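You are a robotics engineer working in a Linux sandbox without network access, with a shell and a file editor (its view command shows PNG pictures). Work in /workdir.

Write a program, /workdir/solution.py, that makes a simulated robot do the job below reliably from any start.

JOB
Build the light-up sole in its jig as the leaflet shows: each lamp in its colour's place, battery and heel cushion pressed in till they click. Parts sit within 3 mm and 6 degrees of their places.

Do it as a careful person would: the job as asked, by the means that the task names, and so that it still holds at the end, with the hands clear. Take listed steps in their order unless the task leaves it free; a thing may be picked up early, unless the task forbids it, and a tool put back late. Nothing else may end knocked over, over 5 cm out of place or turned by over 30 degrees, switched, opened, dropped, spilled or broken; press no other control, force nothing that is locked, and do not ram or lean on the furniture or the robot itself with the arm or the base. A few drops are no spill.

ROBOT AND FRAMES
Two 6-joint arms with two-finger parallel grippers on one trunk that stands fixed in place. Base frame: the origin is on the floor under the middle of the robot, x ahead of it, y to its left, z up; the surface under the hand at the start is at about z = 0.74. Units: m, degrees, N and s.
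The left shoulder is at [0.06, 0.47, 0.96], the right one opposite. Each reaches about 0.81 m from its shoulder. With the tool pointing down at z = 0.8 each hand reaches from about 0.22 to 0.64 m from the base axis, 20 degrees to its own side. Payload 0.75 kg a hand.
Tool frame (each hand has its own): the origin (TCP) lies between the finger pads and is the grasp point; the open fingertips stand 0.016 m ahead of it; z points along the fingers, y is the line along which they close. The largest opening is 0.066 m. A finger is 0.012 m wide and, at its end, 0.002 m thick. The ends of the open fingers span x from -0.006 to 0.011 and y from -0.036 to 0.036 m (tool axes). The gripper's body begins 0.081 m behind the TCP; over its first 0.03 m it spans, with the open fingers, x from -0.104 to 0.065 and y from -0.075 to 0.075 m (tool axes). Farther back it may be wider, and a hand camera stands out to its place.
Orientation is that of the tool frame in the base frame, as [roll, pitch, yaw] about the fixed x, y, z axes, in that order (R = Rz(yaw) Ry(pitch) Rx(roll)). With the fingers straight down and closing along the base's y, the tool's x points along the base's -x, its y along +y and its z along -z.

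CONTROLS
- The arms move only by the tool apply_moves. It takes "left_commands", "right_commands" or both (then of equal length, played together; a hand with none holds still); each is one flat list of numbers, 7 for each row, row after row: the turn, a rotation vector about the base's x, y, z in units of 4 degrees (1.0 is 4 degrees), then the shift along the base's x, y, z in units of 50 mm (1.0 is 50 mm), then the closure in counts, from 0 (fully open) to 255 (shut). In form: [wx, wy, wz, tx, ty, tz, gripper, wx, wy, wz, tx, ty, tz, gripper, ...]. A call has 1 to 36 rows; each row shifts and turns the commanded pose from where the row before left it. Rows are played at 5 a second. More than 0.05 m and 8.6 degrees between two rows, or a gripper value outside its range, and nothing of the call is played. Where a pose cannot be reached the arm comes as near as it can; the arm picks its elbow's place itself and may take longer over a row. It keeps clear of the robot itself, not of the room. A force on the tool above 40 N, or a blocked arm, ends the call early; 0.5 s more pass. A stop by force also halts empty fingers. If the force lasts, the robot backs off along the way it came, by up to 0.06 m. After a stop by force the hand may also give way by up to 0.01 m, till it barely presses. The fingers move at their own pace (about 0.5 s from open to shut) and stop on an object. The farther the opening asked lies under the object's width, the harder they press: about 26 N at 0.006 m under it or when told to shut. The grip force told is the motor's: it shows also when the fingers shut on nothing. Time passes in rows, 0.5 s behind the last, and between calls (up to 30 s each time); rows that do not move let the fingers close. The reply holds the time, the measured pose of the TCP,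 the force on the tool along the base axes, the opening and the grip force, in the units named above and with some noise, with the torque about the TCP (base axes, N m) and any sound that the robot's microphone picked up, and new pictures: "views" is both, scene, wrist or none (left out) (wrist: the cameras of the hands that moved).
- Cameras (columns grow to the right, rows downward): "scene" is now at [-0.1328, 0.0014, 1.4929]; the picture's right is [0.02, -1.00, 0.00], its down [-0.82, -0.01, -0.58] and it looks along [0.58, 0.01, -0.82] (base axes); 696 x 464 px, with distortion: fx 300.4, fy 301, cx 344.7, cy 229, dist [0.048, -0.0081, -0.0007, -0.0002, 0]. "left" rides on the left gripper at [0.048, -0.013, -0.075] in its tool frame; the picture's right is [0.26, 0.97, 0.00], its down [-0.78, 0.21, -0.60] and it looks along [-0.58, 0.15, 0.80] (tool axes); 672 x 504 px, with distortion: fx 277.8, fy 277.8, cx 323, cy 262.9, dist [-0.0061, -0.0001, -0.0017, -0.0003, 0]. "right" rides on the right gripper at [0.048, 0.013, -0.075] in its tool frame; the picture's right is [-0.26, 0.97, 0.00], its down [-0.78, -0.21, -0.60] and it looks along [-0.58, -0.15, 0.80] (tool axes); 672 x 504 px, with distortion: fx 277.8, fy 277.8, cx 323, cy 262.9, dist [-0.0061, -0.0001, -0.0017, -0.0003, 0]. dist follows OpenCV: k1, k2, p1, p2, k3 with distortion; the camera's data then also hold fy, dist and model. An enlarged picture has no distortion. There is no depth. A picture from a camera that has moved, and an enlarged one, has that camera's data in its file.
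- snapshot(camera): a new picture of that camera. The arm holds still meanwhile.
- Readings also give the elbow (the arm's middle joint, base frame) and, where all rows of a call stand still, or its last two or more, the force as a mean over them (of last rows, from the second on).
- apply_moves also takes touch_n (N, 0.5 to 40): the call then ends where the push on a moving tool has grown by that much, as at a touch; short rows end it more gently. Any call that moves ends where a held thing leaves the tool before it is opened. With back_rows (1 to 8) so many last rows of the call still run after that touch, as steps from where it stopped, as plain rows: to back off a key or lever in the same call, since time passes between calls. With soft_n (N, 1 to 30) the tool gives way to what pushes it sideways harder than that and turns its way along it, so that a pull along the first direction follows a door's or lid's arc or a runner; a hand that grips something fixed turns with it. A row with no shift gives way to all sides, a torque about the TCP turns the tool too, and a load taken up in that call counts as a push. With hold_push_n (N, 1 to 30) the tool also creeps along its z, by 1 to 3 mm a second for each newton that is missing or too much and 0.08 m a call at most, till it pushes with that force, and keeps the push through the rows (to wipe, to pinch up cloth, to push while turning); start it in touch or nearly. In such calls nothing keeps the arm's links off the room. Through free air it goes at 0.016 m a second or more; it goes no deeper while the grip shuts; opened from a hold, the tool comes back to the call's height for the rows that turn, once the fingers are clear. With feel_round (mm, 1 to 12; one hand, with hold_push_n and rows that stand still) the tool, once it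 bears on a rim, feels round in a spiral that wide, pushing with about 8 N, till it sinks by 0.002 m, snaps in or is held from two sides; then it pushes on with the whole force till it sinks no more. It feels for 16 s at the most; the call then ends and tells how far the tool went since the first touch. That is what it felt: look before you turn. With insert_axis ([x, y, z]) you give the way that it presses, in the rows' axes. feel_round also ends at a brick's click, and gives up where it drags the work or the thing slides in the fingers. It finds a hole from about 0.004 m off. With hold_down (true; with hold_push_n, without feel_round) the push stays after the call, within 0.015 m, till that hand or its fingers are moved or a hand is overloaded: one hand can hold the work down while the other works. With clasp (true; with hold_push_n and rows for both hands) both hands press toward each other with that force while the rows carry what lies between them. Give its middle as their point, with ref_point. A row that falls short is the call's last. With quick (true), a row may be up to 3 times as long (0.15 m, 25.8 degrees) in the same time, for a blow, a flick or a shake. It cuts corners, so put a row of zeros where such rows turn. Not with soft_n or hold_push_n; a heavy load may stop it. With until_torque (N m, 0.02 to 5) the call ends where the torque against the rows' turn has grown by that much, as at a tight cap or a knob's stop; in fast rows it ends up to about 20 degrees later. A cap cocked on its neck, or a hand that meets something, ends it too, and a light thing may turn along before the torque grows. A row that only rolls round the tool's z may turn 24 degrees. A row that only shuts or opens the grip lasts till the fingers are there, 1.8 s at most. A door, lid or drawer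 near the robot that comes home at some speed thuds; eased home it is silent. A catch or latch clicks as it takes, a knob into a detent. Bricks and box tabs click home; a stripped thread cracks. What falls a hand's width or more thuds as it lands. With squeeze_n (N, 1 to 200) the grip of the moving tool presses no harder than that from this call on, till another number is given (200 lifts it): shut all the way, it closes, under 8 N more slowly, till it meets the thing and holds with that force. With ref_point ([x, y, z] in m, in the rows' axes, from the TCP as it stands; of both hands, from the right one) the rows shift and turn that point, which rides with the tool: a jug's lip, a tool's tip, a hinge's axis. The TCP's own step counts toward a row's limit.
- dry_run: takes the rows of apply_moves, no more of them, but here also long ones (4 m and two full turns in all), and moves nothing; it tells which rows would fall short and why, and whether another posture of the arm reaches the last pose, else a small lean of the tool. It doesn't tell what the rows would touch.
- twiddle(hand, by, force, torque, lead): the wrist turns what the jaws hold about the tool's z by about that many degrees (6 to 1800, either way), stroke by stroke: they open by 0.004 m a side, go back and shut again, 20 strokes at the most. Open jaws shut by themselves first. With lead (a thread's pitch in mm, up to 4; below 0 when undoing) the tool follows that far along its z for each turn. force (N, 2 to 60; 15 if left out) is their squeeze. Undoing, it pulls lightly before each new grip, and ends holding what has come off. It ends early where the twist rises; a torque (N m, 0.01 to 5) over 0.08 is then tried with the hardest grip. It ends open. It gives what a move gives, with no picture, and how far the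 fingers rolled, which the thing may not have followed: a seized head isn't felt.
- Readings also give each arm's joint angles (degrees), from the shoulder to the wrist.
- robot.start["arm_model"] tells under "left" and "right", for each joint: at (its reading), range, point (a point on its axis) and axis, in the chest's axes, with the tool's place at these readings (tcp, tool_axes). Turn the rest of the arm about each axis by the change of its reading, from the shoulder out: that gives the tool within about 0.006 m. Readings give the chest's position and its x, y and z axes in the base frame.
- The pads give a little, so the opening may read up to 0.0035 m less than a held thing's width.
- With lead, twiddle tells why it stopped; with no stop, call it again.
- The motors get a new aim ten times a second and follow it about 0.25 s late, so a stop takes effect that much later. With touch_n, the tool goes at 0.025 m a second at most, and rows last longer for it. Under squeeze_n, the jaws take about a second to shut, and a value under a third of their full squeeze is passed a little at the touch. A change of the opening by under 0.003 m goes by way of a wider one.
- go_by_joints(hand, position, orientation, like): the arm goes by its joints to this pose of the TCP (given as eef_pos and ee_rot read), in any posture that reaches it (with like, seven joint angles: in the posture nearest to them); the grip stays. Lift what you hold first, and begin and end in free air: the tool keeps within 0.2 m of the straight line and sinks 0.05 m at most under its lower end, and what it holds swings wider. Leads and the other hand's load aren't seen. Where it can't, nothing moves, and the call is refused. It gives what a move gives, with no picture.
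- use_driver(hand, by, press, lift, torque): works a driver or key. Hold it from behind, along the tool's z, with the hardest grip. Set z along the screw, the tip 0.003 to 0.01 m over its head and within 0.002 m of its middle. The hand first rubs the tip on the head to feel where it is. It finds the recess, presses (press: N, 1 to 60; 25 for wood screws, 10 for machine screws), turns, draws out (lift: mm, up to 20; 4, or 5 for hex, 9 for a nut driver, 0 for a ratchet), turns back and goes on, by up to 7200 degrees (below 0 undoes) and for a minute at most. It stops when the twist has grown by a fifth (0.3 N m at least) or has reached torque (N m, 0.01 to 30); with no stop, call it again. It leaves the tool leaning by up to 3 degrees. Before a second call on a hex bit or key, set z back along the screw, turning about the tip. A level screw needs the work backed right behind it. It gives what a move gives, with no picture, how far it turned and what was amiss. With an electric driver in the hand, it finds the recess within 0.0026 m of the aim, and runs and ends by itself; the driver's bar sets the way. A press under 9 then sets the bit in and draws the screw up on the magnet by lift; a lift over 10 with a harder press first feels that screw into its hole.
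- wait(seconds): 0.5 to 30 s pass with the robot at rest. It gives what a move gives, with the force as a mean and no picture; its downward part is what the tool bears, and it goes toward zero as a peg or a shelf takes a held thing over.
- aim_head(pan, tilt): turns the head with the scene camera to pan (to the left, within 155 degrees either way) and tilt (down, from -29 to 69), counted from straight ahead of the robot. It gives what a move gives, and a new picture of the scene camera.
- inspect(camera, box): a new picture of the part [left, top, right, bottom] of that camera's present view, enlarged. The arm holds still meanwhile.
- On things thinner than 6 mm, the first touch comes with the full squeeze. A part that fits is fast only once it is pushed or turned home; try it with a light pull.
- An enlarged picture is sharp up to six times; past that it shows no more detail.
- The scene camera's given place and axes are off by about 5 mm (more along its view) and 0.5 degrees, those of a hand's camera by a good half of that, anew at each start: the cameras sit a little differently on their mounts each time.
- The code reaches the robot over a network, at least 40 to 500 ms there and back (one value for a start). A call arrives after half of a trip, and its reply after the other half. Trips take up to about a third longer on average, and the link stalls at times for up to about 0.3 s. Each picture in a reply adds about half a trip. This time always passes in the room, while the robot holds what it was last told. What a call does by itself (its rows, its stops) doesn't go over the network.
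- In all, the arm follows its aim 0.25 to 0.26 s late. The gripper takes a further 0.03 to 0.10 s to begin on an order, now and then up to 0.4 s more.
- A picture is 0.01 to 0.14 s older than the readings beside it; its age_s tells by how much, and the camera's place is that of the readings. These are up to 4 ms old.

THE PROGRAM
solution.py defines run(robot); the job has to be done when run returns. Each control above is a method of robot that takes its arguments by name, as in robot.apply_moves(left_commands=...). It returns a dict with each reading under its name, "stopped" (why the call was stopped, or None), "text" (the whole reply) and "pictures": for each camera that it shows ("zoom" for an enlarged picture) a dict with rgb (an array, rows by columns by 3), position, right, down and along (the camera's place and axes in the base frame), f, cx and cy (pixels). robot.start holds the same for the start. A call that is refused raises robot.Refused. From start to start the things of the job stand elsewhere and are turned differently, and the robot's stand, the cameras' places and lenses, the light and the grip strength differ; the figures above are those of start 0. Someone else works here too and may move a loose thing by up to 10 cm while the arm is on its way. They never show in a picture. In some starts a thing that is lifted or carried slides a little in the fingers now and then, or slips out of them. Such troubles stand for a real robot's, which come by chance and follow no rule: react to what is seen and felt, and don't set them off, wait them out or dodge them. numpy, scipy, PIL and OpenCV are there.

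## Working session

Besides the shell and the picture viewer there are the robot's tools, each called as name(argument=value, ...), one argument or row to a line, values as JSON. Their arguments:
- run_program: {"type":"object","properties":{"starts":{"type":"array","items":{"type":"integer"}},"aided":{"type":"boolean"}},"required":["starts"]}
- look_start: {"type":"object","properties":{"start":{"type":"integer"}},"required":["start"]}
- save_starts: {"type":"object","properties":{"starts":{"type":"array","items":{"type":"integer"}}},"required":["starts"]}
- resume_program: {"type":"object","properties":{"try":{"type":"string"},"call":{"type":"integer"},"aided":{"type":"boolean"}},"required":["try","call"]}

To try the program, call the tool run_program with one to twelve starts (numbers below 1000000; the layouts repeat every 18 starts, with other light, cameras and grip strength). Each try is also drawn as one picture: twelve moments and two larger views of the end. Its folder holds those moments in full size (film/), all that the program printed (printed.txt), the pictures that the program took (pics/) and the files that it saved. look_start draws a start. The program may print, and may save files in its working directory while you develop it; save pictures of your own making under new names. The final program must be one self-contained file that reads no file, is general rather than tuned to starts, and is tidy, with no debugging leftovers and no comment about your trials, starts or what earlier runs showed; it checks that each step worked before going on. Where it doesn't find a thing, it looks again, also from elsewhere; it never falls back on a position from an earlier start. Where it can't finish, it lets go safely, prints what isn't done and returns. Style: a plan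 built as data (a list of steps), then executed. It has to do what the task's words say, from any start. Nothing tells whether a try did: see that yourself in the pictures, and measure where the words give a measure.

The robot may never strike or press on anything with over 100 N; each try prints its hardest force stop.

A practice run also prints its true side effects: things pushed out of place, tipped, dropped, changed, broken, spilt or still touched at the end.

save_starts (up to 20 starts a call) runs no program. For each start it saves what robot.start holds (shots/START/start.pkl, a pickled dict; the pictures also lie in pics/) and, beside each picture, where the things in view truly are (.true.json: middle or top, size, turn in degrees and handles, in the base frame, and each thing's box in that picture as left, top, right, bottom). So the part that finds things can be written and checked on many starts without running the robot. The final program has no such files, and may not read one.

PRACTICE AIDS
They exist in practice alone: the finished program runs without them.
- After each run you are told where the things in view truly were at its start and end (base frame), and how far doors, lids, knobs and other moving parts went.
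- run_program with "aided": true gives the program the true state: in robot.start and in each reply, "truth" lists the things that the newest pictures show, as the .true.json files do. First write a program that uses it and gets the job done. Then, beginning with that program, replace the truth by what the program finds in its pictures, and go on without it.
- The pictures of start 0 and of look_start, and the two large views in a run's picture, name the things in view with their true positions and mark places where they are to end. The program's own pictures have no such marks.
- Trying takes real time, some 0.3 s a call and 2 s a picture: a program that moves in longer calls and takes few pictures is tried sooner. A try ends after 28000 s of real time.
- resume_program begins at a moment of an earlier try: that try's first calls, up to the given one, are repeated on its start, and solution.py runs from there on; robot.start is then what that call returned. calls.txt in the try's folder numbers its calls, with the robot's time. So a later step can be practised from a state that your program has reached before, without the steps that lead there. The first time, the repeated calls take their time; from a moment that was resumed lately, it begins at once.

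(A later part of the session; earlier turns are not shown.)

run_program(
  starts=[1,2,3,4,5,6],
  aided=true,
)

```text
start 1: the program ran to its end; ended at 7 s after 7 calls; force stops 0; side effects: none; picture: runs/004_start1/film.png
truly, at the start (base frame, m): flasher module middle [0.522, 0.222, 0.745], turned 109.0 degrees; sole stiffener middle [0.641, 0.236, 0.747], turned 179.0 degrees; forefoot pad middle [0.492, 0.312, 0.747], turned -132.0 degrees; lamp capsule middle [0.619, -0.251, 0.747], turned -71.0 degrees; lamp capsule middle [0.395, 0.023, 0.747], turned 58.0 degrees; lamp capsule middle [0.647, -0.204, 0.747], turned 80.0 degrees; lamp capsule middle [0.535, -0.27, 0.747], turned 128.0 degrees; lamp capsule middle [0.576, -0.165, 0.747], turned 132.0 degrees; lamp capsule middle [0.475, -0.055, 0.747], turned 158.0 degrees; midsole middle [0.371, -0.213, 0.748], turned 112.0 degrees; flasher battery middle [0.563, 0.382, 0.745], turned -112.0 degrees; heel cushion middle [0.762, 0.32, 0.745], turned 173.0 degrees; outsole middle [0.555, 0.03, 0.755], turned -90.0 degrees
truly, at the end (base frame, m): flasher module middle [0.522, 0.222, 0.745], turned 109.0 degrees; sole stiffener middle [0.641, 0.236, 0.747], turned 179.0 degrees; forefoot pad middle [0.492, 0.312, 0.747], turned -132.0 degrees; lamp capsule middle [0.619, -0.251, 0.747], turned -71.0 degrees; lamp capsule middle [0.395, 0.023, 0.747], turned 58.0 degrees; lamp capsule middle [0.647, -0.204, 0.747], turned 80.0 degrees; lamp capsule middle [0.535, -0.27, 0.747], turned 128.0 degrees; lamp capsule middle [0.576, -0.165, 0.747], turned 132.0 degrees; lamp capsule middle [0.475, -0.055, 0.747], turned 158.0 degrees; midsole middle [0.371, -0.213, 0.748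], turned 112.0 degrees; flasher battery middle [0.563, 0.382, 0.745], turned -112.0 degrees; heel cushion middle [0.762, 0.32, 0.745], turned 173.0 degrees

start 2: the program ran to its end; ended at 8 s after 7 calls; force stops 0; side effects: none; picture: runs/004_start2/film.png
truly, at the start (base frame, m): flasher module middle [0.442, 0.056, 0.745], turned 88.0 degrees; sole stiffener middle [0.405, 0.419, 0.747], turned -103.0 degrees; forefoot pad middle [0.576, 0.441, 0.747], turned -160.0 degrees; lamp capsule middle [0.383, -0.094, 0.747], turned 99.0 degrees; lamp capsule middle [0.458, 0.218, 0.747], turned -168.0 degrees; lamp capsule middle [0.325, -0.077, 0.747], turned 91.0 degrees; lamp capsule middle [0.459, -0.05, 0.747], turned -6.0 degrees; lamp capsule middle [0.424, 0.169, 0.747], turned 26.0 degrees; lamp capsule middle [0.307, 0.126, 0.747], turned -107.0 degrees; midsole middle [0.571, -0.237, 0.748], turned 46.0 degrees; flasher battery middle [0.578, 0.31, 0.745], turned -65.0 degrees; heel cushion middle [0.438, 0.295, 0.745], turned 112.0 degrees; outsole middle [0.555, 0.13, 0.755], turned -90.0 degrees
truly, at the end (base frame, m): flasher module middle [0.442, 0.056, 0.745], turned 88.0 degrees; sole stiffener middle [0.405, 0.419, 0.747], turned -103.0 degrees; forefoot pad middle [0.576, 0.441, 0.747], turned -160.0 degrees; lamp capsule middle [0.383, -0.094, 0.747], turned 99.0 degrees; lamp capsule middle [0.458, 0.218, 0.747], turned -168.0 degrees; lamp capsule middle [0.325, -0.077, 0.747], turned 91.0 degrees; lamp capsule middle [0.459, -0.05, 0.747], turned -6.0 degrees; lamp capsule middle [0.424, 0.169, 0.747], turned 26.0 degrees; lamp capsule middle [0.307, 0.126, 0.747], turned -107.0 degrees; midsole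 middle [0.571, -0.237, 0.748], turned 46.0 degrees; flasher battery middle [0.578, 0.31, 0.745], turned -65.0 degrees; heel cushion middle [0.438, 0.295, 0.745], turned 112.0 degrees

start 3: the program ran to its end; ended at 5 s after 7 calls; force stops 0; side effects: none; picture: runs/004_start3/film.png
truly, at the start (base frame, m): flasher module middle [0.421, 0.102, 0.745], turned 93.0 degrees; sole stiffener middle [0.321, 0.323, 0.747], turned 24.0 degrees; forefoot pad middle [0.474, 0.218, 0.747], turned -115.0 degrees; lamp capsule middle [0.356, -0.269, 0.747], turned -108.0 degrees; lamp capsule middle [0.447, -0.206, 0.747], turned -166.0 degrees; lamp capsule middle [0.337, -0.081, 0.747], turned -168.0 degrees; lamp capsule middle [0.478, -0.171, 0.747], turned -153.0 degrees; lamp capsule middle [0.366, -0.232, 0.747], turned -45.0 degrees; midsole middle [0.582, -0.268, 0.748], turned -107.0 degrees; flasher battery middle [0.388, 0.339, 0.745], turned -71.0 degrees; heel cushion middle [0.636, 0.217, 0.745], turned -136.0 degrees; outsole middle [0.555, 0.03, 0.755], turned -90.0 degrees
truly, at the end (base frame, m): flasher module middle [0.421, 0.102, 0.745], turned 93.0 degrees; sole stiffener middle [0.321, 0.323, 0.747], turned 24.0 degrees; forefoot pad middle [0.474, 0.218, 0.747], turned -115.0 degrees; lamp capsule middle [0.356, -0.269, 0.747], turned -108.0 degrees; lamp capsule middle [0.645, -0.124, 0.747], turned 17.0 degrees; lamp capsule middle [0.447, -0.206, 0.747], turned -166.0 degrees; lamp capsule middle [0.337, -0.081, 0.747], turned -168.0 degrees; lamp capsule middle [0.478, -0.171, 0.747], turned -153.0 degrees; lamp capsule middle [0.366, -0.232, 0.747], turned -45.0 degrees; midsole middle [0.582, -0.268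, 0.748], turned -107.0 degrees; flasher battery middle [0.388, 0.339, 0.745], turned -71.0 degrees; heel cushion middle [0.636, 0.217, 0.745], turned -136.0 degrees

start 4: the program ran to its end; ended at 5 s after 7 calls; force stops 0; side effects: none; picture: runs/004_start4/film.png
truly, at the start (base frame, m): flasher module middle [0.599, 0.237, 0.745], turned 151.0 degrees; sole stiffener middle [0.362, 0.019, 0.747], turned -1.0 degrees; forefoot pad middle [0.707, 0.287, 0.747], turned 167.0 degrees; lamp capsule middle [0.448, -0.037, 0.747], turned 180.0 degrees; lamp capsule middle [0.39, -0.361, 0.747], turned -168.0 degrees; lamp capsule middle [0.33, -0.024, 0.747], turned 52.0 degrees; lamp capsule middle [0.433, -0.002, 0.747], turned 65.0 degrees; lamp capsule middle [0.454, -0.19, 0.747], turned 142.0 degrees; lamp capsule middle [0.379, -0.214, 0.747], turned -40.0 degrees; midsole middle [0.532, -0.341, 0.748], turned -84.0 degrees; flasher battery middle [0.398, 0.262, 0.745], turned -99.0 degrees; heel cushion middle [0.473, 0.242, 0.745], turned -49.0 degrees; outsole middle [0.555, -0.02, 0.755], turned -90.0 degrees
truly, at the end (base frame, m): flasher module middle [0.599, 0.237, 0.745], turned 151.0 degrees; sole stiffener middle [0.362, 0.019, 0.747], turned -1.0 degrees; forefoot pad middle [0.707, 0.287, 0.747], turned 167.0 degrees; lamp capsule middle [0.448, -0.037, 0.747], turned 180.0 degrees; lamp capsule middle [0.39, -0.361, 0.747], turned -168.0 degrees; lamp capsule middle [0.33, -0.024, 0.747], turned 52.0 degrees; lamp capsule middle [0.433, -0.002, 0.747], turned 65.0 degrees; lamp capsule middle [0.454, -0.19, 0.747], turned 142.0 degrees; lamp capsule middle [0.379, -0.214, 0.747], turned -40.0 degrees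; midsole middle [0.532, -0.341, 0.748], turned -84.0 degrees; flasher battery middle [0.398, 0.262, 0.745], turned -99.0 degrees; heel cushion middle [0.473, 0.242, 0.745], turned -49.0 degrees

start 5: the program ran to its end; ended at 5 s after 7 calls; force stops 0; side effects: none; picture: runs/004_start5/film.png
truly, at the start (base frame, m): flasher module middle [0.276, 0.178, 0.745], turned 36.0 degrees; sole stiffener middle [0.522, 0.112, 0.747], turned -163.0 degrees; forefoot pad middle [0.714, 0.31, 0.747], turned -133.0 degrees; lamp capsule middle [0.459, 0.02, 0.747], turned 109.0 degrees; lamp capsule middle [0.444, -0.459, 0.747], turned -169.0 degrees; lamp capsule middle [0.432, -0.214, 0.747], turned 15.0 degrees; lamp capsule middle [0.548, -0.256, 0.747], turned 15.0 degrees; lamp capsule middle [0.446, -0.259, 0.747], turned -118.0 degrees; lamp capsule middle [0.435, -0.106, 0.747], turned 20.0 degrees; midsole middle [0.719, -0.402, 0.748], turned 175.0 degrees; flasher battery middle [0.411, 0.247, 0.745], turned -122.0 degrees; heel cushion middle [0.418, 0.083, 0.745], turned -23.0 degrees; outsole middle [0.555, -0.07, 0.755], turned -90.0 degrees
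truly, at the end (base frame, m): flasher module middle [0.276, 0.178, 0.745], turned 36.0 degrees; sole stiffener middle [0.522, 0.112, 0.747], turned -163.0 degrees; forefoot pad middle [0.714, 0.31, 0.747], turned -133.0 degrees; lamp capsule middle [0.459, 0.02, 0.747], turned 109.0 degrees; lamp capsule middle [0.444, -0.459, 0.747], turned -169.0 degrees; lamp capsule middle [0.432, -0.214, 0.747], turned 15.0 degrees; lamp capsule middle [0.548, -0.256, 0.747], turned 15.0 degrees; lamp capsule middle [0.446, -0.259, 0.747], turned -118.0 degrees; lamp capsule middle [0.435, -0.106, 0.747], turned 20.0 degrees; midsole middle [0.719, -0.402, 0.748], turned 175.0 degrees; flasher battery middle [0.411, 0.247, 0.745], turned -122.0 degrees; heel cushion middle [0.418, 0.083, 0.745], turned -23.0 degrees

start 6: the program ran to its end; ended at 5 s after 7 calls; force stops 0; side effects: none; picture: runs/004_start6/film.png
truly, at the start (base frame, m): flasher module middle [0.682, 0.234, 0.745], turned 149.0 degrees; sole stiffener middle [0.397, 0.274, 0.747], turned 3.0 degrees; forefoot pad middle [0.361, 0.366, 0.747], turned -91.0 degrees; lamp capsule middle [0.433, -0.078, 0.747], turned 142.0 degrees; lamp capsule middle [0.58, -0.227, 0.747], turned -180.0 degrees; lamp capsule middle [0.447, 0.055, 0.747], turned -84.0 degrees; lamp capsule middle [0.529, 0.307, 0.747], turned 174.0 degrees; lamp capsule middle [0.396, 0.085, 0.747], turned 106.0 degrees; lamp capsule middle [0.666, 0.073, 0.747], turned -49.0 degrees; midsole middle [0.709, -0.225, 0.748], turned 54.0 degrees; flasher battery middle [0.404, 0.342, 0.745], turned -97.0 degrees; heel cushion middle [0.421, 0.515, 0.745], turned 17.0 degrees; outsole middle [0.555, 0.13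, 0.755], turned -90.0 degrees
truly, at the end (base frame, m): flasher module middle [0.682, 0.234, 0.745], turned 149.0 degrees; sole stiffener middle [0.397, 0.274, 0.747], turned 3.0 degrees; forefoot pad middle [0.361, 0.366, 0.747], turned -91.0 degrees; lamp capsule middle [0.433, -0.078, 0.747], turned 142.0 degrees; lamp capsule middle [0.58, -0.227, 0.747], turned -180.0 degrees; lamp capsule middle [0.447, 0.055, 0.747], turned -84.0 degrees; lamp capsule middle [0.529, 0.307, 0.747], turned 174.0 degrees; lamp capsule middle [0.396, 0.085, 0.747], turned 106.0 degrees; lamp capsule middle [0.666, 0.073, 0.747], turned -49.0 degrees; midsole middle [0.709, -0.225, 0.748], turned 54.0 degrees; flasher battery middle [0.404, 0.342, 0.745], turned -97.0 degrees; heel cushion middle [0.421, 0.515, 0.745], turned 17.0 degrees
```

```bash
cd /workdir; ls runs/004_start1 runs/004_start1/pics | head -30; python3 -c "
from PIL import Image
W=Image.new('RGB',(1392,1380))
for i in range(6):
    im=Image.open(f'runs/004_start{i+1}/pics/003_zoom.png')
    W.paste(im,((i%2)*696,(i//2)*460))
W.save('/tmp/a.png')
"
```

```text
runs/004_start1:
calls.txt
film
film.png
pics
printed.txt
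solution.py
survey.pkl

runs/004_start1/pics:
000_left.json
000_left.png
000_right.json
000_right.png
000_scene.json
000_scene.png
002_scene.json
002_scene.png
003_zoom.json
003_zoom.png
004_zoom.json
004_zoom.png
005_zoom.json
005_zoom.png
006_zoom.json
006_zoom.png
007_zoom.json
007_zoom.png
```

View /tmp/a.png

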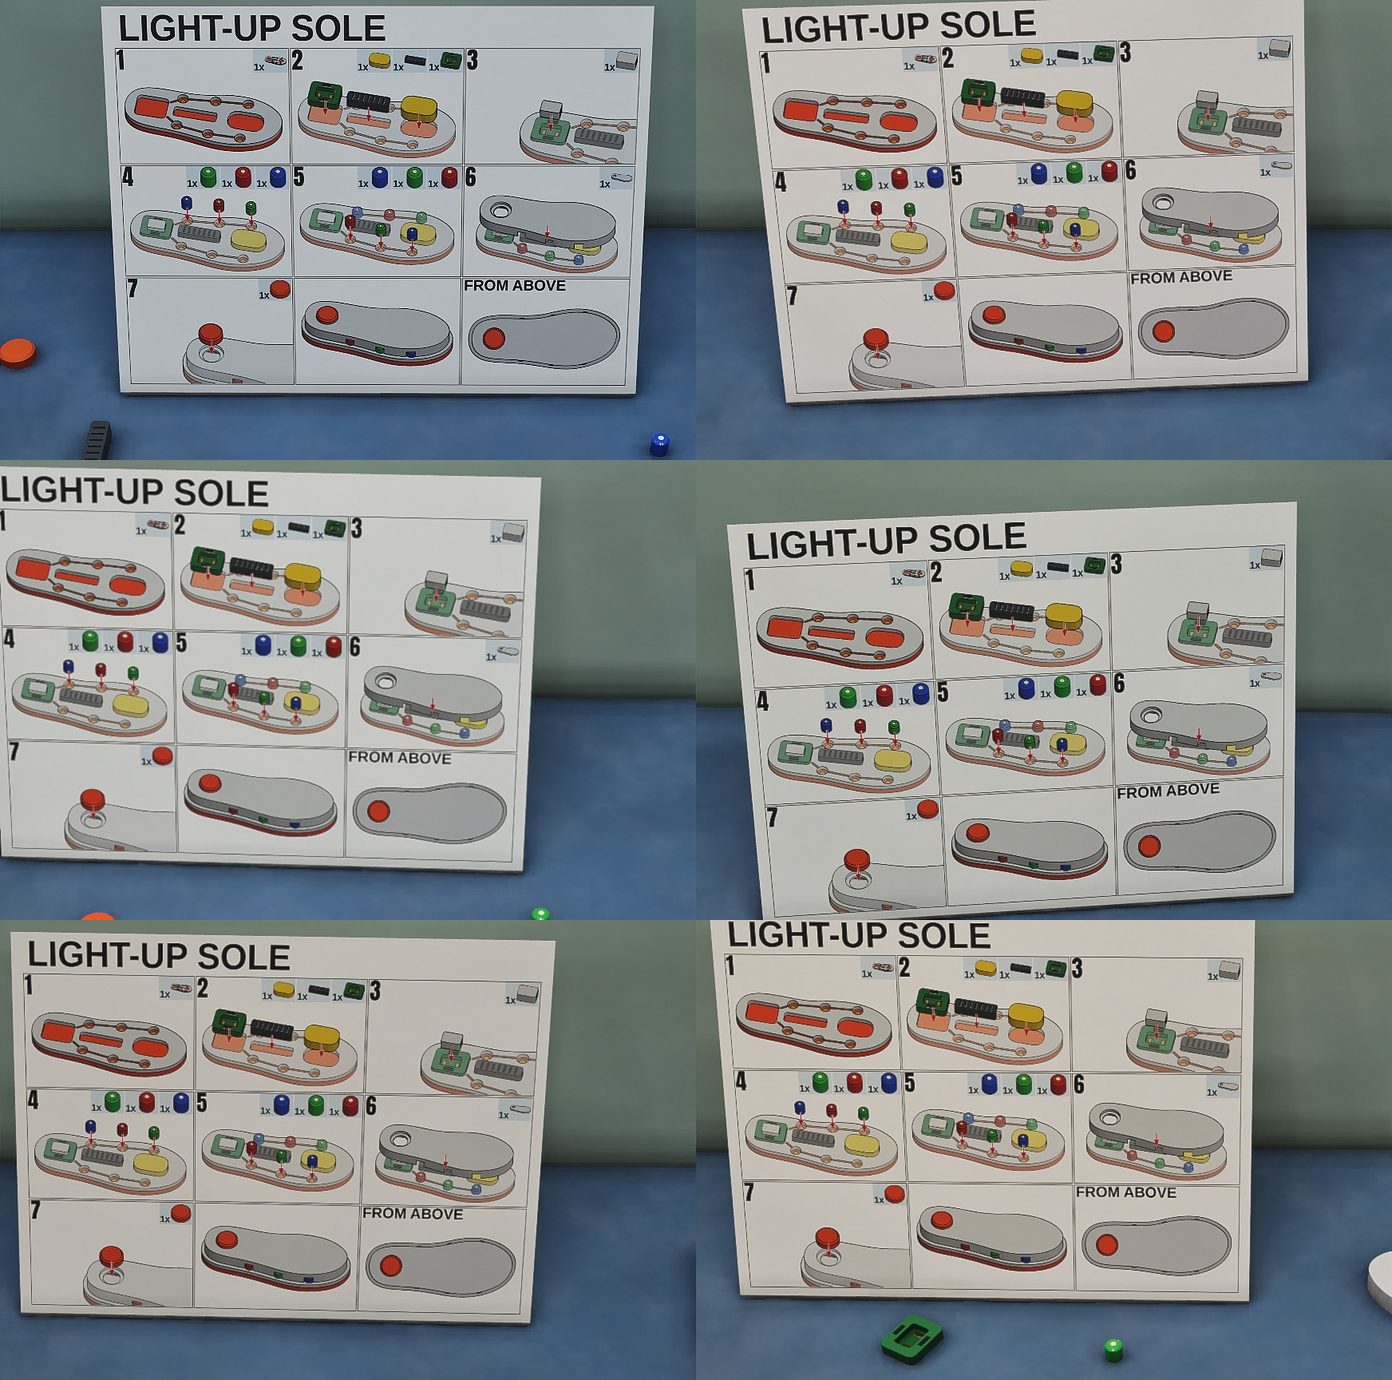

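```bash
mkdir -p /workdir/dev; cd /workdir; cat > dev/explib.py <<'EOF'
import numpy as np, pickle
from scipy.spatial.transform import Rotation as Rot
DOWN=np.diag([-1.,1.,-1.])
def Rz(a): return Rot.from_euler('z',a,degrees=True).as_matrix()
class X:
    def __init__(s,robot):
        s.r=robot; s.last=robot.start; s.log=[]; s.cmd={}; s.grip={'left':0,'right':0}
        for h in ('left','right'): s.cmd[h]=s.pose(h)
        s.log.append(('start',robot.start))
    def pose(s,h):
        return np.array(s.last[h+'_eef_pos']),Rot.from_euler('xyz',s.last[h+'_ee_rot'],degrees=True).as_matrix()
    def call(s,name,tag='',**k):
        r=getattr(s.r,name)(**k)
        if 'left_eef_pos' in r: s.last=r
        rr=dict(r); rr['cmd']={h:(c[0].copy(),c[1].copy()) for h,c in s.cmd.items()}; rr['last']={a:b for a,b in s.last.items() if a not in('pictures','truth','text')}
        s.log.append((tag or name,rr)); return r
    def go(s,h,p,R=None,grip=None,step=0.03,tag='',hold=0,**k):
        p0,R0=s.cmd[h]; p=np.array(p,float); R=R0 if R is None else R
        if grip is not None: s.grip[h]=grip
        w=Rot.from_matrix(R@R0.T).as_rotvec(degrees=True); d=p-p0
        n=int(max(1,np.ceil(np.linalg.norm(d)/step),np.ceil(np.linalg.norm(w)/7)))
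        rows=(list(w/n/4)+list(d/n/0.05)+[s.grip[h]])*n+([0]*6+[s.grip[h]])*hold
        s.cmd[h]=(p,R)
        while len(rows)>36*7:
            s.call('apply_moves',**{h+'_commands':rows[:252]}); rows=rows[252:]
        r=s.call('apply_moves',tag=tag,**{h+'_commands':rows},**k)
        if r['stopped']: print('STOP',r['stopped'])
        return r
    def show(s,h,tag=''):
        p,R=s.pose(h); c=s.cmd[h]
        print(tag,h,'t',s.last['t'],'err mm',np.round((p-c[0])*1e3,1),'deg',np.round(Rot.from_matrix(R@c[1].T).as_rotvec(degrees=True),2),'F',s.last[h+'_force'],'open',s.last[h+'_opening'],'gf',s.last[h+'_grasp_force'])
    def save(s): pickle.dump(s.log,open('log.pkl','wb'))
    def truth(s,name): return [t for t in s.r.start['truth'] if t['name']==name]
def px(p,Xw):
    d=np.array(Xw)-p['position']
    return p['cx']+p['f']*d@p['right']/(d@p['along']),p['cy']+p['f']*d@p['down']/(d@p['along'])
EOF
cat > dev/e1.py <<'EOF'
def run(robot):
    x=X(robot)
    x.go('right',[0.25,-0.5,1.05],DOWN)
    o=np.array(x.truth('outsole')[0]['centre'])
    x.go('left',[0.45,o[1],0.95],DOWN); x.show('left')
    x.go('left',[o[0]-0.02,o[1],0.86],DOWN,views='wrist',tag='jig'); x.show('left')
    for i in range(3):
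        x.go('left',x.cmd['left'][0]); x.show('left','zero')
    x.go('left',[o[0]+0.02,o[1],0.83],DOWN,grip=255,views='wrist',tag='jig',hold=3); x.show('left')
    x.call('inspect',camera='left',box=[200,130,452,319],tag='tips')
    x.go('left',[o[0]+0.05,o[1],0.83],DOWN,grip=0,views='wrist',tag='jig',hold=3); x.show('left')
    for nm in ('flasher module','heel cushion','flasher battery','forefoot pad','sole stiffener'):
        c=np.array(x.truth(nm)[0]['centre'])
        x.go('left',[c[0],c[1],0.84],DOWN)
        r=x.go('left',[c[0]+0.01,c[1],0.80],DOWN,views='wrist',tag=nm); x.show('left',nm)
        u,v=px(r['pictures']['left'],c)
        x.call('inspect',camera='left',box=[int(u-100),int(v-75),int(u+100),int(v+75)],tag='z '+nm)
        x.go('left',[c[0],c[1],0.84],DOWN)
    x.go('left',[0.3,0.5,1.0],DOWN)
    c=np.array(x.truth('midsole')[0]['centre'])
    x.go('right',[c[0]-0.05,c[1],0.95],DOWN)
    x.go('right',[c[0]+0.02,c[1],0.84],DOWN,views='wrist',tag='mid');x.show('right')
    x.go('right',[c[0]-0.07,c[1],0.80],DOWN,views='wrist',tag='mid');x.show('right')
    x.save()
EOF
cat dev/explib.py dev/e1.py > solution.py
```

```text
(no output)
```

run_program(
  starts=[0],
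  aided=true,
)

```text
start 0: the program ran to its end; ended at 43 s after 33 calls; force stops 0; side effects: none; picture: runs/005_start0/film.png
truly, at the start (base frame, m): flasher module middle [0.403, 0.099, 0.745], turned 72.0 degrees; sole stiffener middle [0.588, 0.345, 0.747], turned 167.0 degrees; forefoot pad middle [0.655, 0.228, 0.747], turned -148.0 degrees; lamp capsule middle [0.352, -0.193, 0.747], turned 78.0 degrees; lamp capsule middle [0.499, 0.051, 0.747], turned 55.0 degrees; lamp capsule middle [0.535, -0.239, 0.747], turned 109.0 degrees; lamp capsule middle [0.408, -0.029, 0.747], turned 159.0 degrees; lamp capsule middle [0.459, -0.009, 0.747], turned -132.0 degrees; lamp capsule middle [0.444, -0.084, 0.747], turned -163.0 degrees; midsole middle [0.61, -0.269, 0.748], turned -93.0 degrees; flasher battery middle [0.526, 0.207, 0.745], turned -64.0 degrees; heel cushion middle [0.482, 0.104, 0.745], turned -2.0 degrees; outsole middle [0.605, 0.03, 0.755], turned -90.0 degrees
truly, at the end (base frame, m): flasher module middle [0.403, 0.099, 0.745], turned 72.0 degrees; sole stiffener middle [0.588, 0.345, 0.747], turned 167.0 degrees; forefoot pad middle [0.655, 0.228, 0.747], turned -148.0 degrees; lamp capsule middle [0.352, -0.193, 0.747], turned 78.0 degrees; lamp capsule middle [0.499, 0.051, 0.747], turned 55.0 degrees; lamp capsule middle [0.535, -0.239, 0.747], turned 109.0 degrees; lamp capsule middle [0.408, -0.029, 0.747], turned 159.0 degrees; lamp capsule middle [0.459, -0.009, 0.747], turned -132.0 degrees; lamp capsule middle [0.444, -0.084, 0.747], turned -163.0 degrees; midsole middle [0.61, -0.269, 0.748], turned -93.0 degrees; flasher battery middle [0.526, 0.207, 0.745], turned -64.0 degrees; heel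 cushion middle [0.482, 0.104, 0.745], turned -2.0 degrees; outsole middle [0.605, 0.03, 0.755], turned -90.0 degrees; leaflet middle [0.808, 0.058, 0.873], turned -90.0 degrees
 left t 4.4 err mm [-15.6   1.9  10.3] deg [-1.1  -0.9  -0.01] F [-3.0, 4.9, 0.9] open 0.0662 gf 0.0
 left t 5.3 err mm [-147.7    4.2   92.2] deg [-0.5 -0.4 -0. ] F [-5.2, 5.3, 0.3] open 0.0662 gf 0.2
zero left t 6.3 err mm [-147.1    4.1   92.1] deg [-0.6 -0.3  0.1] F [-4.3, 2.9, 1.3] open 0.0662 gf 0.1
zero left t 7.2 err mm [-147.     4.1   92.1] deg [-0.6 -0.3  0.1] F [-4.2, 2.7, 1.1] open 0.0662 gf 0.2
zero left t 8.1 err mm [-147.     4.1   92.1] deg [-0.6 -0.3  0.1] F [-3.5, 3.4, 1.5] open 0.0662 gf 0.0
 left t 9.4 err mm [-182.4    5.7  115.5] deg [-0.6 -0.3  0.1] F [-3.1, 2.0, 1.8] open 0.0 gf 20.0
 left t 10.8 err mm [-212.2    8.    89.7] deg [1.3  1.5  0.08] F [4.8, -6.5, -4.4] open 0.0658 gf 0.0
flasher module left t 14.5 err mm [-211.3    6.   124.2] deg [-1.2  -0.8   0.19] F [-0.6, -2.1, 4.9] open 0.0658 gf 0.0
heel cushion left t 18.3 err mm [-210.4    8.3  121.8] deg [-1.1  -0.9   0.09] F [0.1, -2.2, 5.5] open 0.0658 gf 0.1
flasher battery left t 22.4 err mm [-210.3    6.8  122.4] deg [-1.2  -0.9   0.09] F [1.0, -2.2, 5.5] open 0.0658 gf 0.0
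forefoot pad left t 26.6 err mm [-210.2    6.5  121.6] deg [-1.1  -0.7   0.09] F [2.2, -2.0, 5.0] open 0.0658 gf 0.1
sole stiffener left t 30.9 err mm [-210.8    6.5  124.9] deg [-1.3  -0.8   0.09] F [0.8, -2.0, 6.0] open 0.0658 gf 0.0
 right t 40.9 err mm [-2.6  0.9 10.7] deg [ 0.7  -1.    0.01] F [-19.8, -7.2, 6.8] open 0.0659 gf 0.1
 right t 42.5 err mm [ -5.4  -2.5 -17.5] deg [-0.4   1.8   0.01] F [15.9, 6.3, -4.3] open 0.0659 gf 0.0
```

```bash
cd /workdir; python3 -c "
import pickle
L=pickle.load(open('runs/005_start0/log.pkl','rb'))
for t,r in L[2:4]+L[7:8]: print(t,r['text'],r['cmd']['left'][0]);print()
"
```

```text
apply_moves t: 4.4
left_eef_pos: [0.4344, 0.0319, 0.9603]
left_ee_rot: [-178.9, 0.9, -180.0]
left_force: [-3.0, 4.9, 0.9]
left_torque: [-0.26, -0.14, 0.02]
left_opening: 0.0662
left_grasp_force: 0.0
left_joint angles: [49.5, 57.6, 0.0, 15.0, 0.1, 106.0, 49.5]
left_elbow: [0.2429, 0.2547, 1.0692]
left hand out of reach, approached as far as the arm can: row 4 (row 4: the arm is stretched; short by 0.015 m and 0.0 degrees)
right_eef_pos: [0.2518, -0.5015, 1.0511]
right_ee_rot: [179.4, -0.3, 180.0]
right_force: [8.4, -0.1, 2.2]
right_torque: [-0.13, -0.27, -0.03]
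right_opening: 0.0659
right_grasp_force: 0.1
right_joint angles: [-9.9, -31.1, 0.0, 120.5, 0.5, 91.1, -9.9]
right_elbow: [-0.0431, -0.4531, 1.2491]
left joints allow a turn about the tool's z of: [220.0, -120.0]
chest position: [0.0001, -0.0001, 0.96]
chest axes: [[1.0, 0.0, 0.0], [0.0, 1.0, 0.0], [0.0, 0.0, 1.0]]
head pan, tilt: [1.0, 54.9] [0.45 0.03 0.95]

jig t: 5.3
left_eef_pos: [0.4373, 0.0342, 0.9522]
left_ee_rot: [-179.5, 0.4, -180.0]
left_force: [-5.2, 5.3, 0.3]
left_torque: [-0.19, -0.19, 0.04]
left_opening: 0.0662
left_grasp_force: 0.2
left_joint angles: [49.1, 59.0, 0.0, 13.9, 0.1, 106.6, 49.1]
left_elbow: [0.2524, 0.2514, 1.0641]
left hand out of reach, approached as far as the arm can: row 1 (row 1: the arm is stretched; short by 0.022 m and 0.0 degrees)
right_eef_pos: [0.2516, -0.5012, 1.0511]
right_ee_rot: [179.4, -0.4, -180.0]
right_force: [8.2, -0.4, 2.0]
right_torque: [-0.11, -0.26, -0.05]
right_opening: 0.0659
right_grasp_force: 0.1
right_joint angles: [-9.9, -31.2, 0.0, 120.5, 0.5, 91.1, -9.9]
right_elbow: [-0.0431, -0.4531, 1.2491]
left joints allow a turn about the tool's z of: [220.0, -120.0]
chest position: [0.0001, -0.0001, 0.96]
chest axes: [[1.0, 0.0, 0.0], [0.0, 1.0, 0.0], [0.0, 0.0, 1.0]]
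head pan, tilt: [1.0, 54.9] [0.585 0.03  0.86 ]

jig t: 9.4
left_eef_pos: [0.4426, 0.0357, 0.9455]
left_ee_rot: [-179.4, 0.3, -179.9]
left_force: [-3.1, 2.0, 1.8]
left_torque: [-0.29, -0.16, 0.0]
left_opening: 0.0
left_grasp_force: 20.0
left_joint angles: [48.6, 60.4, 0.0, 12.4, 0.2, 106.7, 48.7]
left_elbow: [0.2508, 0.253, 1.0555]
left hand out of reach, approached as far as the arm can: row 1 (row 1: the arm is stretched; short by 0.017 m and 0.0 degrees)
right_eef_pos: [0.251, -0.5012, 1.0508]
right_ee_rot: [179.4, -0.4, 179.9]
right_force: [7.3, 0.1, 1.5]
right_torque: [-0.11, -0.18, 0.0]
right_opening: 0.0659
right_grasp_force: 0.0
right_joint angles: [-9.9, -31.2, 0.0, 120.6, 0.5, 91.2, -9.9]
right_elbow: [-0.0429, -0.4518, 1.2445]
left joints allow a turn about the tool's z of: [220.0, -120.0]
chest position: [0.0001, -0.0001, 0.96]
chest axes: [[1.0, 0.0, 0.0], [0.0, 1.0, 0.0], [0.0, 0.0, 1.0]]
head pan, tilt: [1.0, 54.9] [0.625 0.03  0.83 ]
```

```bash
cd /workdir; cat > dev/e2.py <<'EOF'
def Ry(a): return Rot.from_euler('y',a,degrees=True).as_matrix()
def Rx(a): return Rot.from_euler('x',a,degrees=True).as_matrix()
def run(robot):
    x=X(robot)
    x.go('right',[0.25,-0.5,1.05],DOWN)
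    r=x.call('aim_head',pan=25,tilt=40)
    p=r['pictures']['scene']
    def shot(tag):
        q,R=x.pose('left')
        u,v=px(p,q-0.07*R[:,2])
        x.call('inspect',camera='scene',box=[int(u-100),int(v-67),int(u+100),int(v+67)],tag=tag); x.show('left',tag)
    P=[0.42,0.25,0.98]
    # side view: tool y along the line of sight
    v=np.array(P)+[0,0,0.07]-p['position']; v/=np.linalg.norm(v)
    z=np.array([0,0,-1.]); z-=v*(z@v); z/=np.linalg.norm(z)
    x.go('left',P,DOWN); shot('down')
    x.go('left',P,Rz(-60)@DOWN); shot('yaw-60')
    R=np.c_[np.cross(-v,z),-v,z]
    print(R)
    x.go('left',P,Rz(25+90)@DOWN if R[1,0]<0 else Rz(25-90)@DOWN); shot('side0')
    x.go('left',P,R); shot('side')
    x.go('left',P,R,grip=255,hold=3,views='wrist'); shot('side closed')
    x.save()
EOF
cat dev/explib.py dev/e2.py > solution.py
```

```text
(no output)
```

run_program(
  starts=[4],
)

```text
start 4: the program ran to its end; ended at 19 s after 12 calls; force stops 0; side effects: none; picture: runs/006_start4/film.png
truly, at the start (base frame, m): flasher module middle [0.599, 0.237, 0.745], turned 151.0 degrees; sole stiffener middle [0.362, 0.019, 0.747], turned -1.0 degrees; forefoot pad middle [0.707, 0.287, 0.747], turned 167.0 degrees; lamp capsule middle [0.448, -0.037, 0.747], turned 180.0 degrees; lamp capsule middle [0.39, -0.361, 0.747], turned -168.0 degrees; lamp capsule middle [0.33, -0.024, 0.747], turned 52.0 degrees; lamp capsule middle [0.433, -0.002, 0.747], turned 65.0 degrees; lamp capsule middle [0.454, -0.19, 0.747], turned 142.0 degrees; lamp capsule middle [0.379, -0.214, 0.747], turned -40.0 degrees; midsole middle [0.532, -0.341, 0.748], turned -84.0 degrees; flasher battery middle [0.398, 0.262, 0.745], turned -99.0 degrees; heel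 cushion middle [0.473, 0.242, 0.745], turned -49.0 degrees; outsole middle [0.555, -0.02, 0.755], turned -90.0 degrees
truly, at the end (base frame, m): flasher module middle [0.599, 0.237, 0.745], turned 151.0 degrees; sole stiffener middle [0.362, 0.019, 0.747], turned -1.0 degrees; forefoot pad middle [0.707, 0.287, 0.747], turned 167.0 degrees; lamp capsule middle [0.448, -0.037, 0.747], turned 180.0 degrees; lamp capsule middle [0.39, -0.361, 0.747], turned -168.0 degrees; lamp capsule middle [0.33, -0.024, 0.747], turned 52.0 degrees; lamp capsule middle [0.433, -0.002, 0.747], turned 65.0 degrees; lamp capsule middle [0.454, -0.19, 0.747], turned 142.0 degrees; lamp capsule middle [0.379, -0.214, 0.747], turned -40.0 degrees; midsole middle [0.532, -0.341, 0.748], turned -84.0 degrees; flasher battery middle [0.398, 0.262, 0.745], turned -99.0 degrees; heel cushion middle [0.473, 0.242, 0.745], turned -49.0 degrees; outsole middle [0.555, -0.02, 0.755], turned -90.0 degrees
down left t 6.7 err mm [-2.9  1.4  5.7] deg [-0.3 -0.1  0.1] F [1.8, -1.3, 4.3] open 0.0663 gf 0.0
yaw-60 left t 9.3 err mm [-1.7  1.4  3. ] deg [-0.52  1.09  0.2 ] F [-2.9, 2.0, 1.6] open 0.0663 gf 0.1
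[[ 0.36242162 -0.73131986 -0.57777317]
 [-0.93201426 -0.28437991 -0.22467198]
 [ 0.          0.61991881 -0.78466596]]
side0 left t 15.2 err mm [-1.6  2.   2.5] deg [ 1.3   0.05 -0.31] F [-8.8, 6.7, -4.2] open 0.0663 gf 0.0
side left t 17.1 err mm [-1.7  1.8  1.9] deg [ 1.39 -0.55 -0.36] F [-14.0, 5.0, -2.9] open 0.0663 gf 0.0
side closed left t 19.1 err mm [-0.9  1.2  2.1] deg [ 1.21 -0.08 -0.55] F [-2.7, 0.6, 1.1] open 0.0004 gf 22.4
```

```bash
cd /workdir; ls runs/006_start4/pics | grep png; python3 -c "
from PIL import Image
import glob
fs=sorted(glob.glob('runs/006_start4/pics/*zoom.png'))
fs=[fs[0],fs[1],fs[3],glob.glob('runs/006_start4/pics/01*left.png')[0]]
W=Image.new('RGB',(1392,964))
for i,f in enumerate(fs):
    im=Image.open(f).point(lambda v:255*(v/255)**0.55)
    W.paste(im,((i%2)*696,(i//2)*460))
W.save('/tmp/a.png')
"
```

```text
000_left.png
000_right.png
000_scene.png
002_scene.png
004_zoom.png
006_zoom.png
010_zoom.png
012_zoom.png
013_left.png
014_zoom.png
```

View /tmp/a.png

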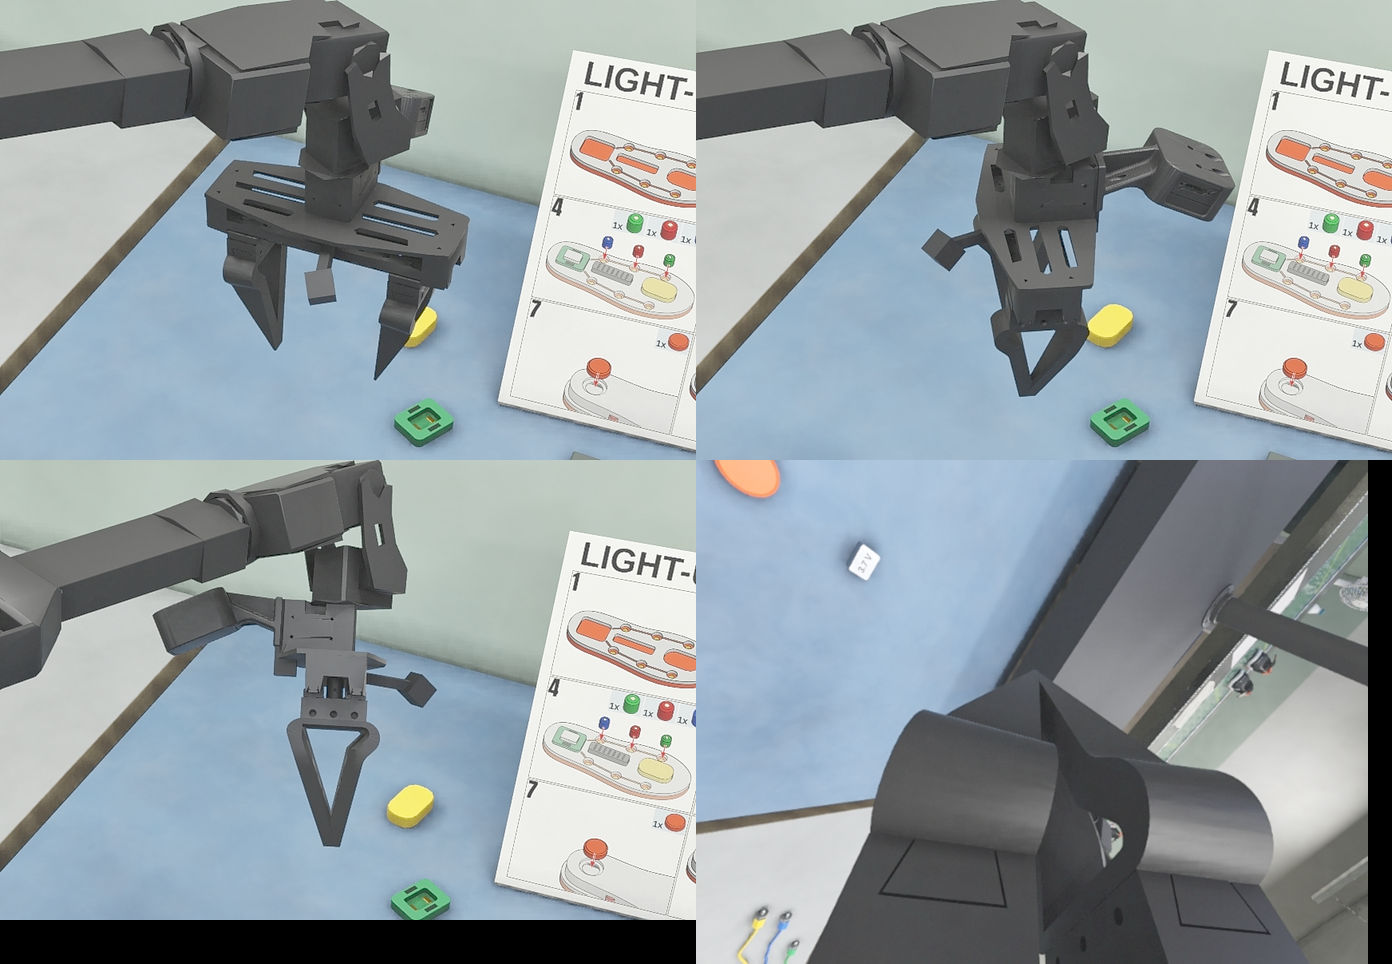

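```bash
cd /workdir; cat >> dev/explib.py <<'EOF'
def Ry(a): return Rot.from_euler('y',a,degrees=True).as_matrix()
def Rx(a): return Rot.from_euler('x',a,degrees=True).as_matrix()
SG={'left':-1,'right':1}
L1,L2,L3,OFF=0.30594,0.3,0.2,11.31
def SH(h): return np.array([0.06,-0.47*SG[h],0.96])
def fk(h,q):
    s=SG[h]; A=Rz(s*q[0]); a=np.radians(q[1]+OFF); f=np.radians(q[1]+q[2])
    W=SH(h)+A@np.array([L1*np.sin(a)+L2*np.sin(f),0,L1*np.cos(a)+L2*np.cos(f)])
    R=A@Ry(q[1]+q[2])@Rz(s*q[3])@Ry(q[4])@Rz(s*q[5])
    return W+L3*R[:,2],R
def ik(h,p,R):
    s=SG[h]; w=p-L3*R[:,2]-SH(h); az=np.degrees(np.arctan2(w[1],w[0])); d=np.linalg.norm(w)
    if d>L1+L2: return None
    b=np.degrees(np.arccos((d*d-L1*L1-L2*L2)/(2*L1*L2)))
    a=np.degrees(np.arctan2(np.hypot(w[0],w[1]),w[2])-np.arccos((d*d+L1*L1-L2*L2)/(2*L1*d)))
    M=(Rz(az)@Ry(a+b)).T@R
    e=Rot.from_matrix(M).as_euler('ZYZ',degrees=True)
    return np.array([s*az,a-OFF,b+OFF,s*e[0],e[1],s*e[2]])
def ori(psi,th): return Rz(psi)@Ry(-th)@DOWN
def jq(r,h): return np.array(r[h+'_joint angles'])[[0,1,3,4,5,6]]
class Y(X):
    def __init__(s,robot):
        super().__init__(robot); s.ang={h:(0.,0.) for h in SG}
        for h in SG: s.cmd[h]=(s.cmd[h][0],DOWN)
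    def to(s,h,tip,psi=None,th=None,grip=None,hold=0,tag='',step=0.03,**k):
        p0,R0=s.cmd[h]; a0=np.array(s.ang[h]); a1=np.array([a0[0] if psi is None else psi,a0[1] if th is None else th])
        t0=p0+0.016*R0[:,2]; tip=np.array(tip,float)
        if grip is not None: s.grip[h]=grip
        n=int(max(1,np.ceil(np.linalg.norm(tip-t0)/step),np.ceil(np.linalg.norm(a1-a0)/8)))
        rows=[]
        for i in range(1,n+1):
            R=ori(*(a0+(a1-a0)*i/n)); p=t0+(tip-t0)*i/n-0.016*R[:,2]
            q=ik(h,p,R)
            if q is None or q[1]>70 or abs(q[5])>175: print('UNREACH',tag,i,n,q)
            rows+=list(Rot.from_matrix(R@R0.T).as_rotvec(degrees=True)/4)+list((p-p0)/0.05)+[s.grip[h]]; p0,R0=p,R
        rows+=([0]*6+[s.grip[h]])*hold
        s.cmd[h]=(p0,R0); s.ang[h]=tuple(a1)
        while len(rows)>252:
            s.call('apply_moves',**{h+'_commands':rows[:252]}); rows=rows[252:]
        r=s.call('apply_moves',tag=tag,**{h+'_commands':rows},**k)
        if r['stopped'] or 'out of reach' in r['text']: print('STOP',tag,r['stopped'],[l for l in r['text'].split('\n') if 'reach' in l])
        return r
    def sj(s,h,tag=''):
        qc=ik(h,*s.cmd[h]); qm=ik(h,*s.pose(h)); p,R=s.pose(h)
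        print(tag,'t',s.last['t'],'q',np.round(qm,1),'q-qc',np.round(qm-qc,2),'mm',np.round((p-s.cmd[h][0])*1e3,1),'F',s.last[h+'_force'])
EOF
cat > dev/e3.py <<'EOF'
def run(robot):
    x=Y(robot); h='left'
    x.to('right',[0.25,-0.5,1.0])
    o=np.array(x.truth('outsole')[0]['centre'])
    x.to(h,[0.45,o[1],0.93],-180,-28); x.sj(h)
    def zoom(c,w,tag):
        u,v=px(x.log[-1][1]['pictures'][h] if h in x.log[-1][1]['pictures'] else x.pic,c)
        u=np.clip(u,w,672-w); v=np.clip(v,w*.75,504-w*.75)
        x.call('inspect',camera=h,box=[int(u-w),int(v-w*.75),int(u+w),int(v+w*.75)],tag=tag)
    for d,th in (([-0.06,0,0.13],-28),([-0.04,0.05,0.06],-28),([-0.04,0.0,0.06],-28),([-0.04,-0.05,0.06],-28),([-0.0,0.0,0.03],-28),([-0.04,0.0,0.06],-45),([-0.04,0.0,0.06],-10)):
        r=x.to(h,o+d,-180,th,views='wrist',tag='jig',hold=3); x.sj(h); x.pic=r['pictures'][h]
        if d[2]>0.1: zoom(o,170,'zjig')
        elif th==-28 and d[2]>0.05: zoom(o+[0,d[1]*1.2,0],110,'zjig')
    for g in (200,130):
        x.to(h,o+[0.025,0,0.03],-180,-35,grip=g,views='wrist',tag='jig',hold=3); x.sj(h)
    x.to(h,o+[-0.04,0.0,0.1],-180,-28,grip=0)
    for nm,i in (('flasher module',0),('lamp capsule',None),('forefoot pad',0),('sole stiffener',0),('heel cushion',0),('flasher battery',0)):
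        T=x.truth(nm); t=T[0] if i is not None else min(T,key=lambda t:abs(t['centre'][0]-0.38)+abs(t['centre'][1]-0.11))
        c=np.array(t['centre']); d=c-SH(h); az=np.degrees(np.arctan2(d[1],d[0])); psi=az-150
        f=Rz(psi)@[1,0,0]
        for th,back,up in ((-28,0.01,0.04),(10,-0.0,0.04)):
            r=x.to(h,c+back*f+[0,0,up],psi,th,views='wrist',tag=nm,hold=3); x.sj(h,nm); x.pic=r['pictures'][h]
            zoom(c,70 if nm!='sole stiffener' else 85,'z '+nm)
    x.save()
EOF
cat dev/explib.py dev/e3.py > solution.py
```

```text
(no output)
```

run_program(
  starts=[15],
  aided=true,
)

```text
start 15: the program ran to its end; ended at 73 s after 40 calls; force stops 0; side effects: none; picture: runs/007_start15/film.png
truly, at the start (base frame, m): flasher module middle [0.439, 0.112, 0.745], turned -7.0 degrees; sole stiffener middle [0.474, 0.4, 0.747], turned -40.0 degrees; forefoot pad middle [0.427, 0.249, 0.747], turned -153.0 degrees; lamp capsule middle [0.348, -0.005, 0.747], turned 160.0 degrees; lamp capsule middle [0.672, 0.199, 0.747], turned 24.0 degrees; lamp capsule middle [0.329, 0.175, 0.747], turned -7.0 degrees; lamp capsule middle [0.383, 0.11, 0.747], turned -174.0 degrees; lamp capsule middle [0.401, -0.032, 0.747], turned 20.0 degrees; lamp capsule middle [0.647, 0.1, 0.747], turned -53.0 degrees; midsole middle [0.674, -0.166, 0.748], turned 28.0 degrees; flasher battery middle [0.558, 0.529, 0.745], turned -86.0 degrees; heel cushion middle [0.332, 0.411, 0.745], turned 39.0 degrees; outsole middle [0.555, 0.23, 0.755], turned -90.0 degrees
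truly, at the end (base frame, m): flasher module middle [0.439, 0.112, 0.745], turned -7.0 degrees; sole stiffener middle [0.474, 0.4, 0.747], turned -40.0 degrees; forefoot pad middle [0.427, 0.249, 0.747], turned -153.0 degrees; lamp capsule middle [0.348, -0.005, 0.747], turned 160.0 degrees; lamp capsule middle [0.329, 0.175, 0.747], turned -7.0 degrees; lamp capsule middle [0.383, 0.11, 0.747], turned -174.0 degrees; lamp capsule middle [0.401, -0.032, 0.747], turned 20.0 degrees; midsole middle [0.674, -0.166, 0.748], turned 28.0 degrees; flasher battery middle [0.558, 0.529, 0.745], turned -86.0 degrees; heel cushion middle [0.332, 0.411, 0.745], turned 39.0 degrees; outsole middle [0.555, 0.23, 0.755], turned -90.0 degrees; leaflet middle [0.802, 0.26, 0.873], turned -87.0 degrees
.7  3.1 -0.1] F [-11.1, 9.4, 1.3]
 t 21.9 q [  31.6   36.1   92.8  -29.    31.6 -126.2] q-qc [ 0.26 -0.65  0.62  0.35  1.67 -0.44] mm [-6.4  3.3  1. ] F [-10.8, 5.7, 3.4]
 t 24.1 q [ 38.3  29.3 112.1 -83.6  26.1 -67.7] q-qc [-0.11  1.5  -0.08  2.39 -0.02 -2.57] mm [ -4.5   4.2 -14.8] F [10.4, -6.5, -7.3]
 t 26.9 q [  30.    34.2   84.9   -6.4   53.6 -146.5] q-qc [ 0.13 -0.3   0.31 -0.13  1.15  0.2 ] mm [-4.6  2.1  0.6] F [-13.2, 7.8, 0.6]
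 t 29.3 q [  31.    38.4   91.   -41.5   26.7 -115.6] q-qc [-0.22 -0.42 -0.62  2.69  1.49 -3.24] mm [0.4 2.5 4.3] F [2.3, -3.1, 4.7]
 t 31.4 q [  31.1   38.4   91.1  -42.5   26.7 -114.3] q-qc [-0.16 -0.38 -0.48  1.66  1.42 -1.97] mm [0.6 2.9 4. ] F [2.0, -1.4, 4.2]
flasher module t 35.9 q [  50.7   31.5  101.8  -35.2   29.8 -114.4] q-qc [-0.13 -0.67  0.57  1.38  1.16 -1.56] mm [-3.1  5.8  1.3] F [-3.5, 3.4, 3.6]
flasher module t 39.1 q [  41.6   51.5   58.6    4.4   80.  -153.3] q-qc [ 0.13 -0.02  0.19 -0.42  1.04 -0.05] mm [-3.3  3.2 -0.2] F [-15.4, 13.8, 1.0]
lamp capsule t 42.3 q [  56.2   28.6  110.2  -39.8   27.3 -108.7] q-qc [-0.08  1.54 -0.64  2.46  1.77 -2.85] mm [ -2.7   6.5 -11.8] F [6.7, -10.2, -6.1]
lamp capsule t 45.5 q [  46.3   43.2   74.1    4.5   72.7 -153.7] q-qc [ 0.31 -0.18  0.27 -0.46  1.02  0.24] mm [-4.1  2.6  0.9] F [-11.7, 11.9, 1.5]
forefoot pad t 49.0 q [ 40.7  21.5 123.3 -49.5  23.5 -96.9] q-qc [ 0.11  1.16 -0.48  3.44  1.51 -3.84] mm [-4.7  4.2 -8.4] F [9.0, -8.6, -6.5]
forefoot pad t 52.2 q [  28.9   33.5   92.2    4.9   64.1 -154.9] q-qc [ 0.14 -0.53  0.57 -0.27  0.84  0.11] mm [-4.8  2.3  2.2] F [-11.9, 6.4, 1.1]
sole stiffener t 55.5 q [ 19.5  20.3 124.7 -50.3  23.3 -95.9] q-qc [ 0.13  1.02 -0.95  4.53  1.72 -5.07] mm [-3.6  1.1 -5.9] F [10.4, -4.5, -7.2]
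sole stiffener t 58.6 q [   7.5   32.4   94.3    4.7   63.4 -154.9] q-qc [ 0.25 -0.34  0.19 -0.49  1.34  0.28] mm [-5.1  0.1  2.4] F [-11.2, 1.1, 2.0]
heel cushion t 62.0 q [ 28.9   3.  154.1 -78.   20.1 -59.5] q-qc [-0.38 -1.03 -0.53  7.99 -0.01 -8.7 ] mm [-1.7  1.3  2.6] F [7.8, -3.9, -4.6]
heel cushion t 65.1 q [   8.8   13.   129.1    5.6   47.8 -157.7] q-qc [ 0.02 -0.85  0.11 -0.53  1.52  0.37] mm [-3.6  1.5  4.6] F [-9.8, 3.1, 0.5]
flasher battery t 69.0 q [   1.1   28.9  107.1  -38.    27.7 -111.2] q-qc [-0.02 -0.64  0.72  1.66  0.92 -2.15] mm [-7.  -0.   0.2] F [-10.5, -0.5, 4.2]
flasher battery t 72.2 q [  -8.7   47.    67.3    4.5   75.8 -153.4] q-qc [ 0.08 -0.09  0.27 -0.38  1.01  0.3 ] mm [-4.8 -0.3  0.1] F [-18.0, -3.5, 2.4]
```

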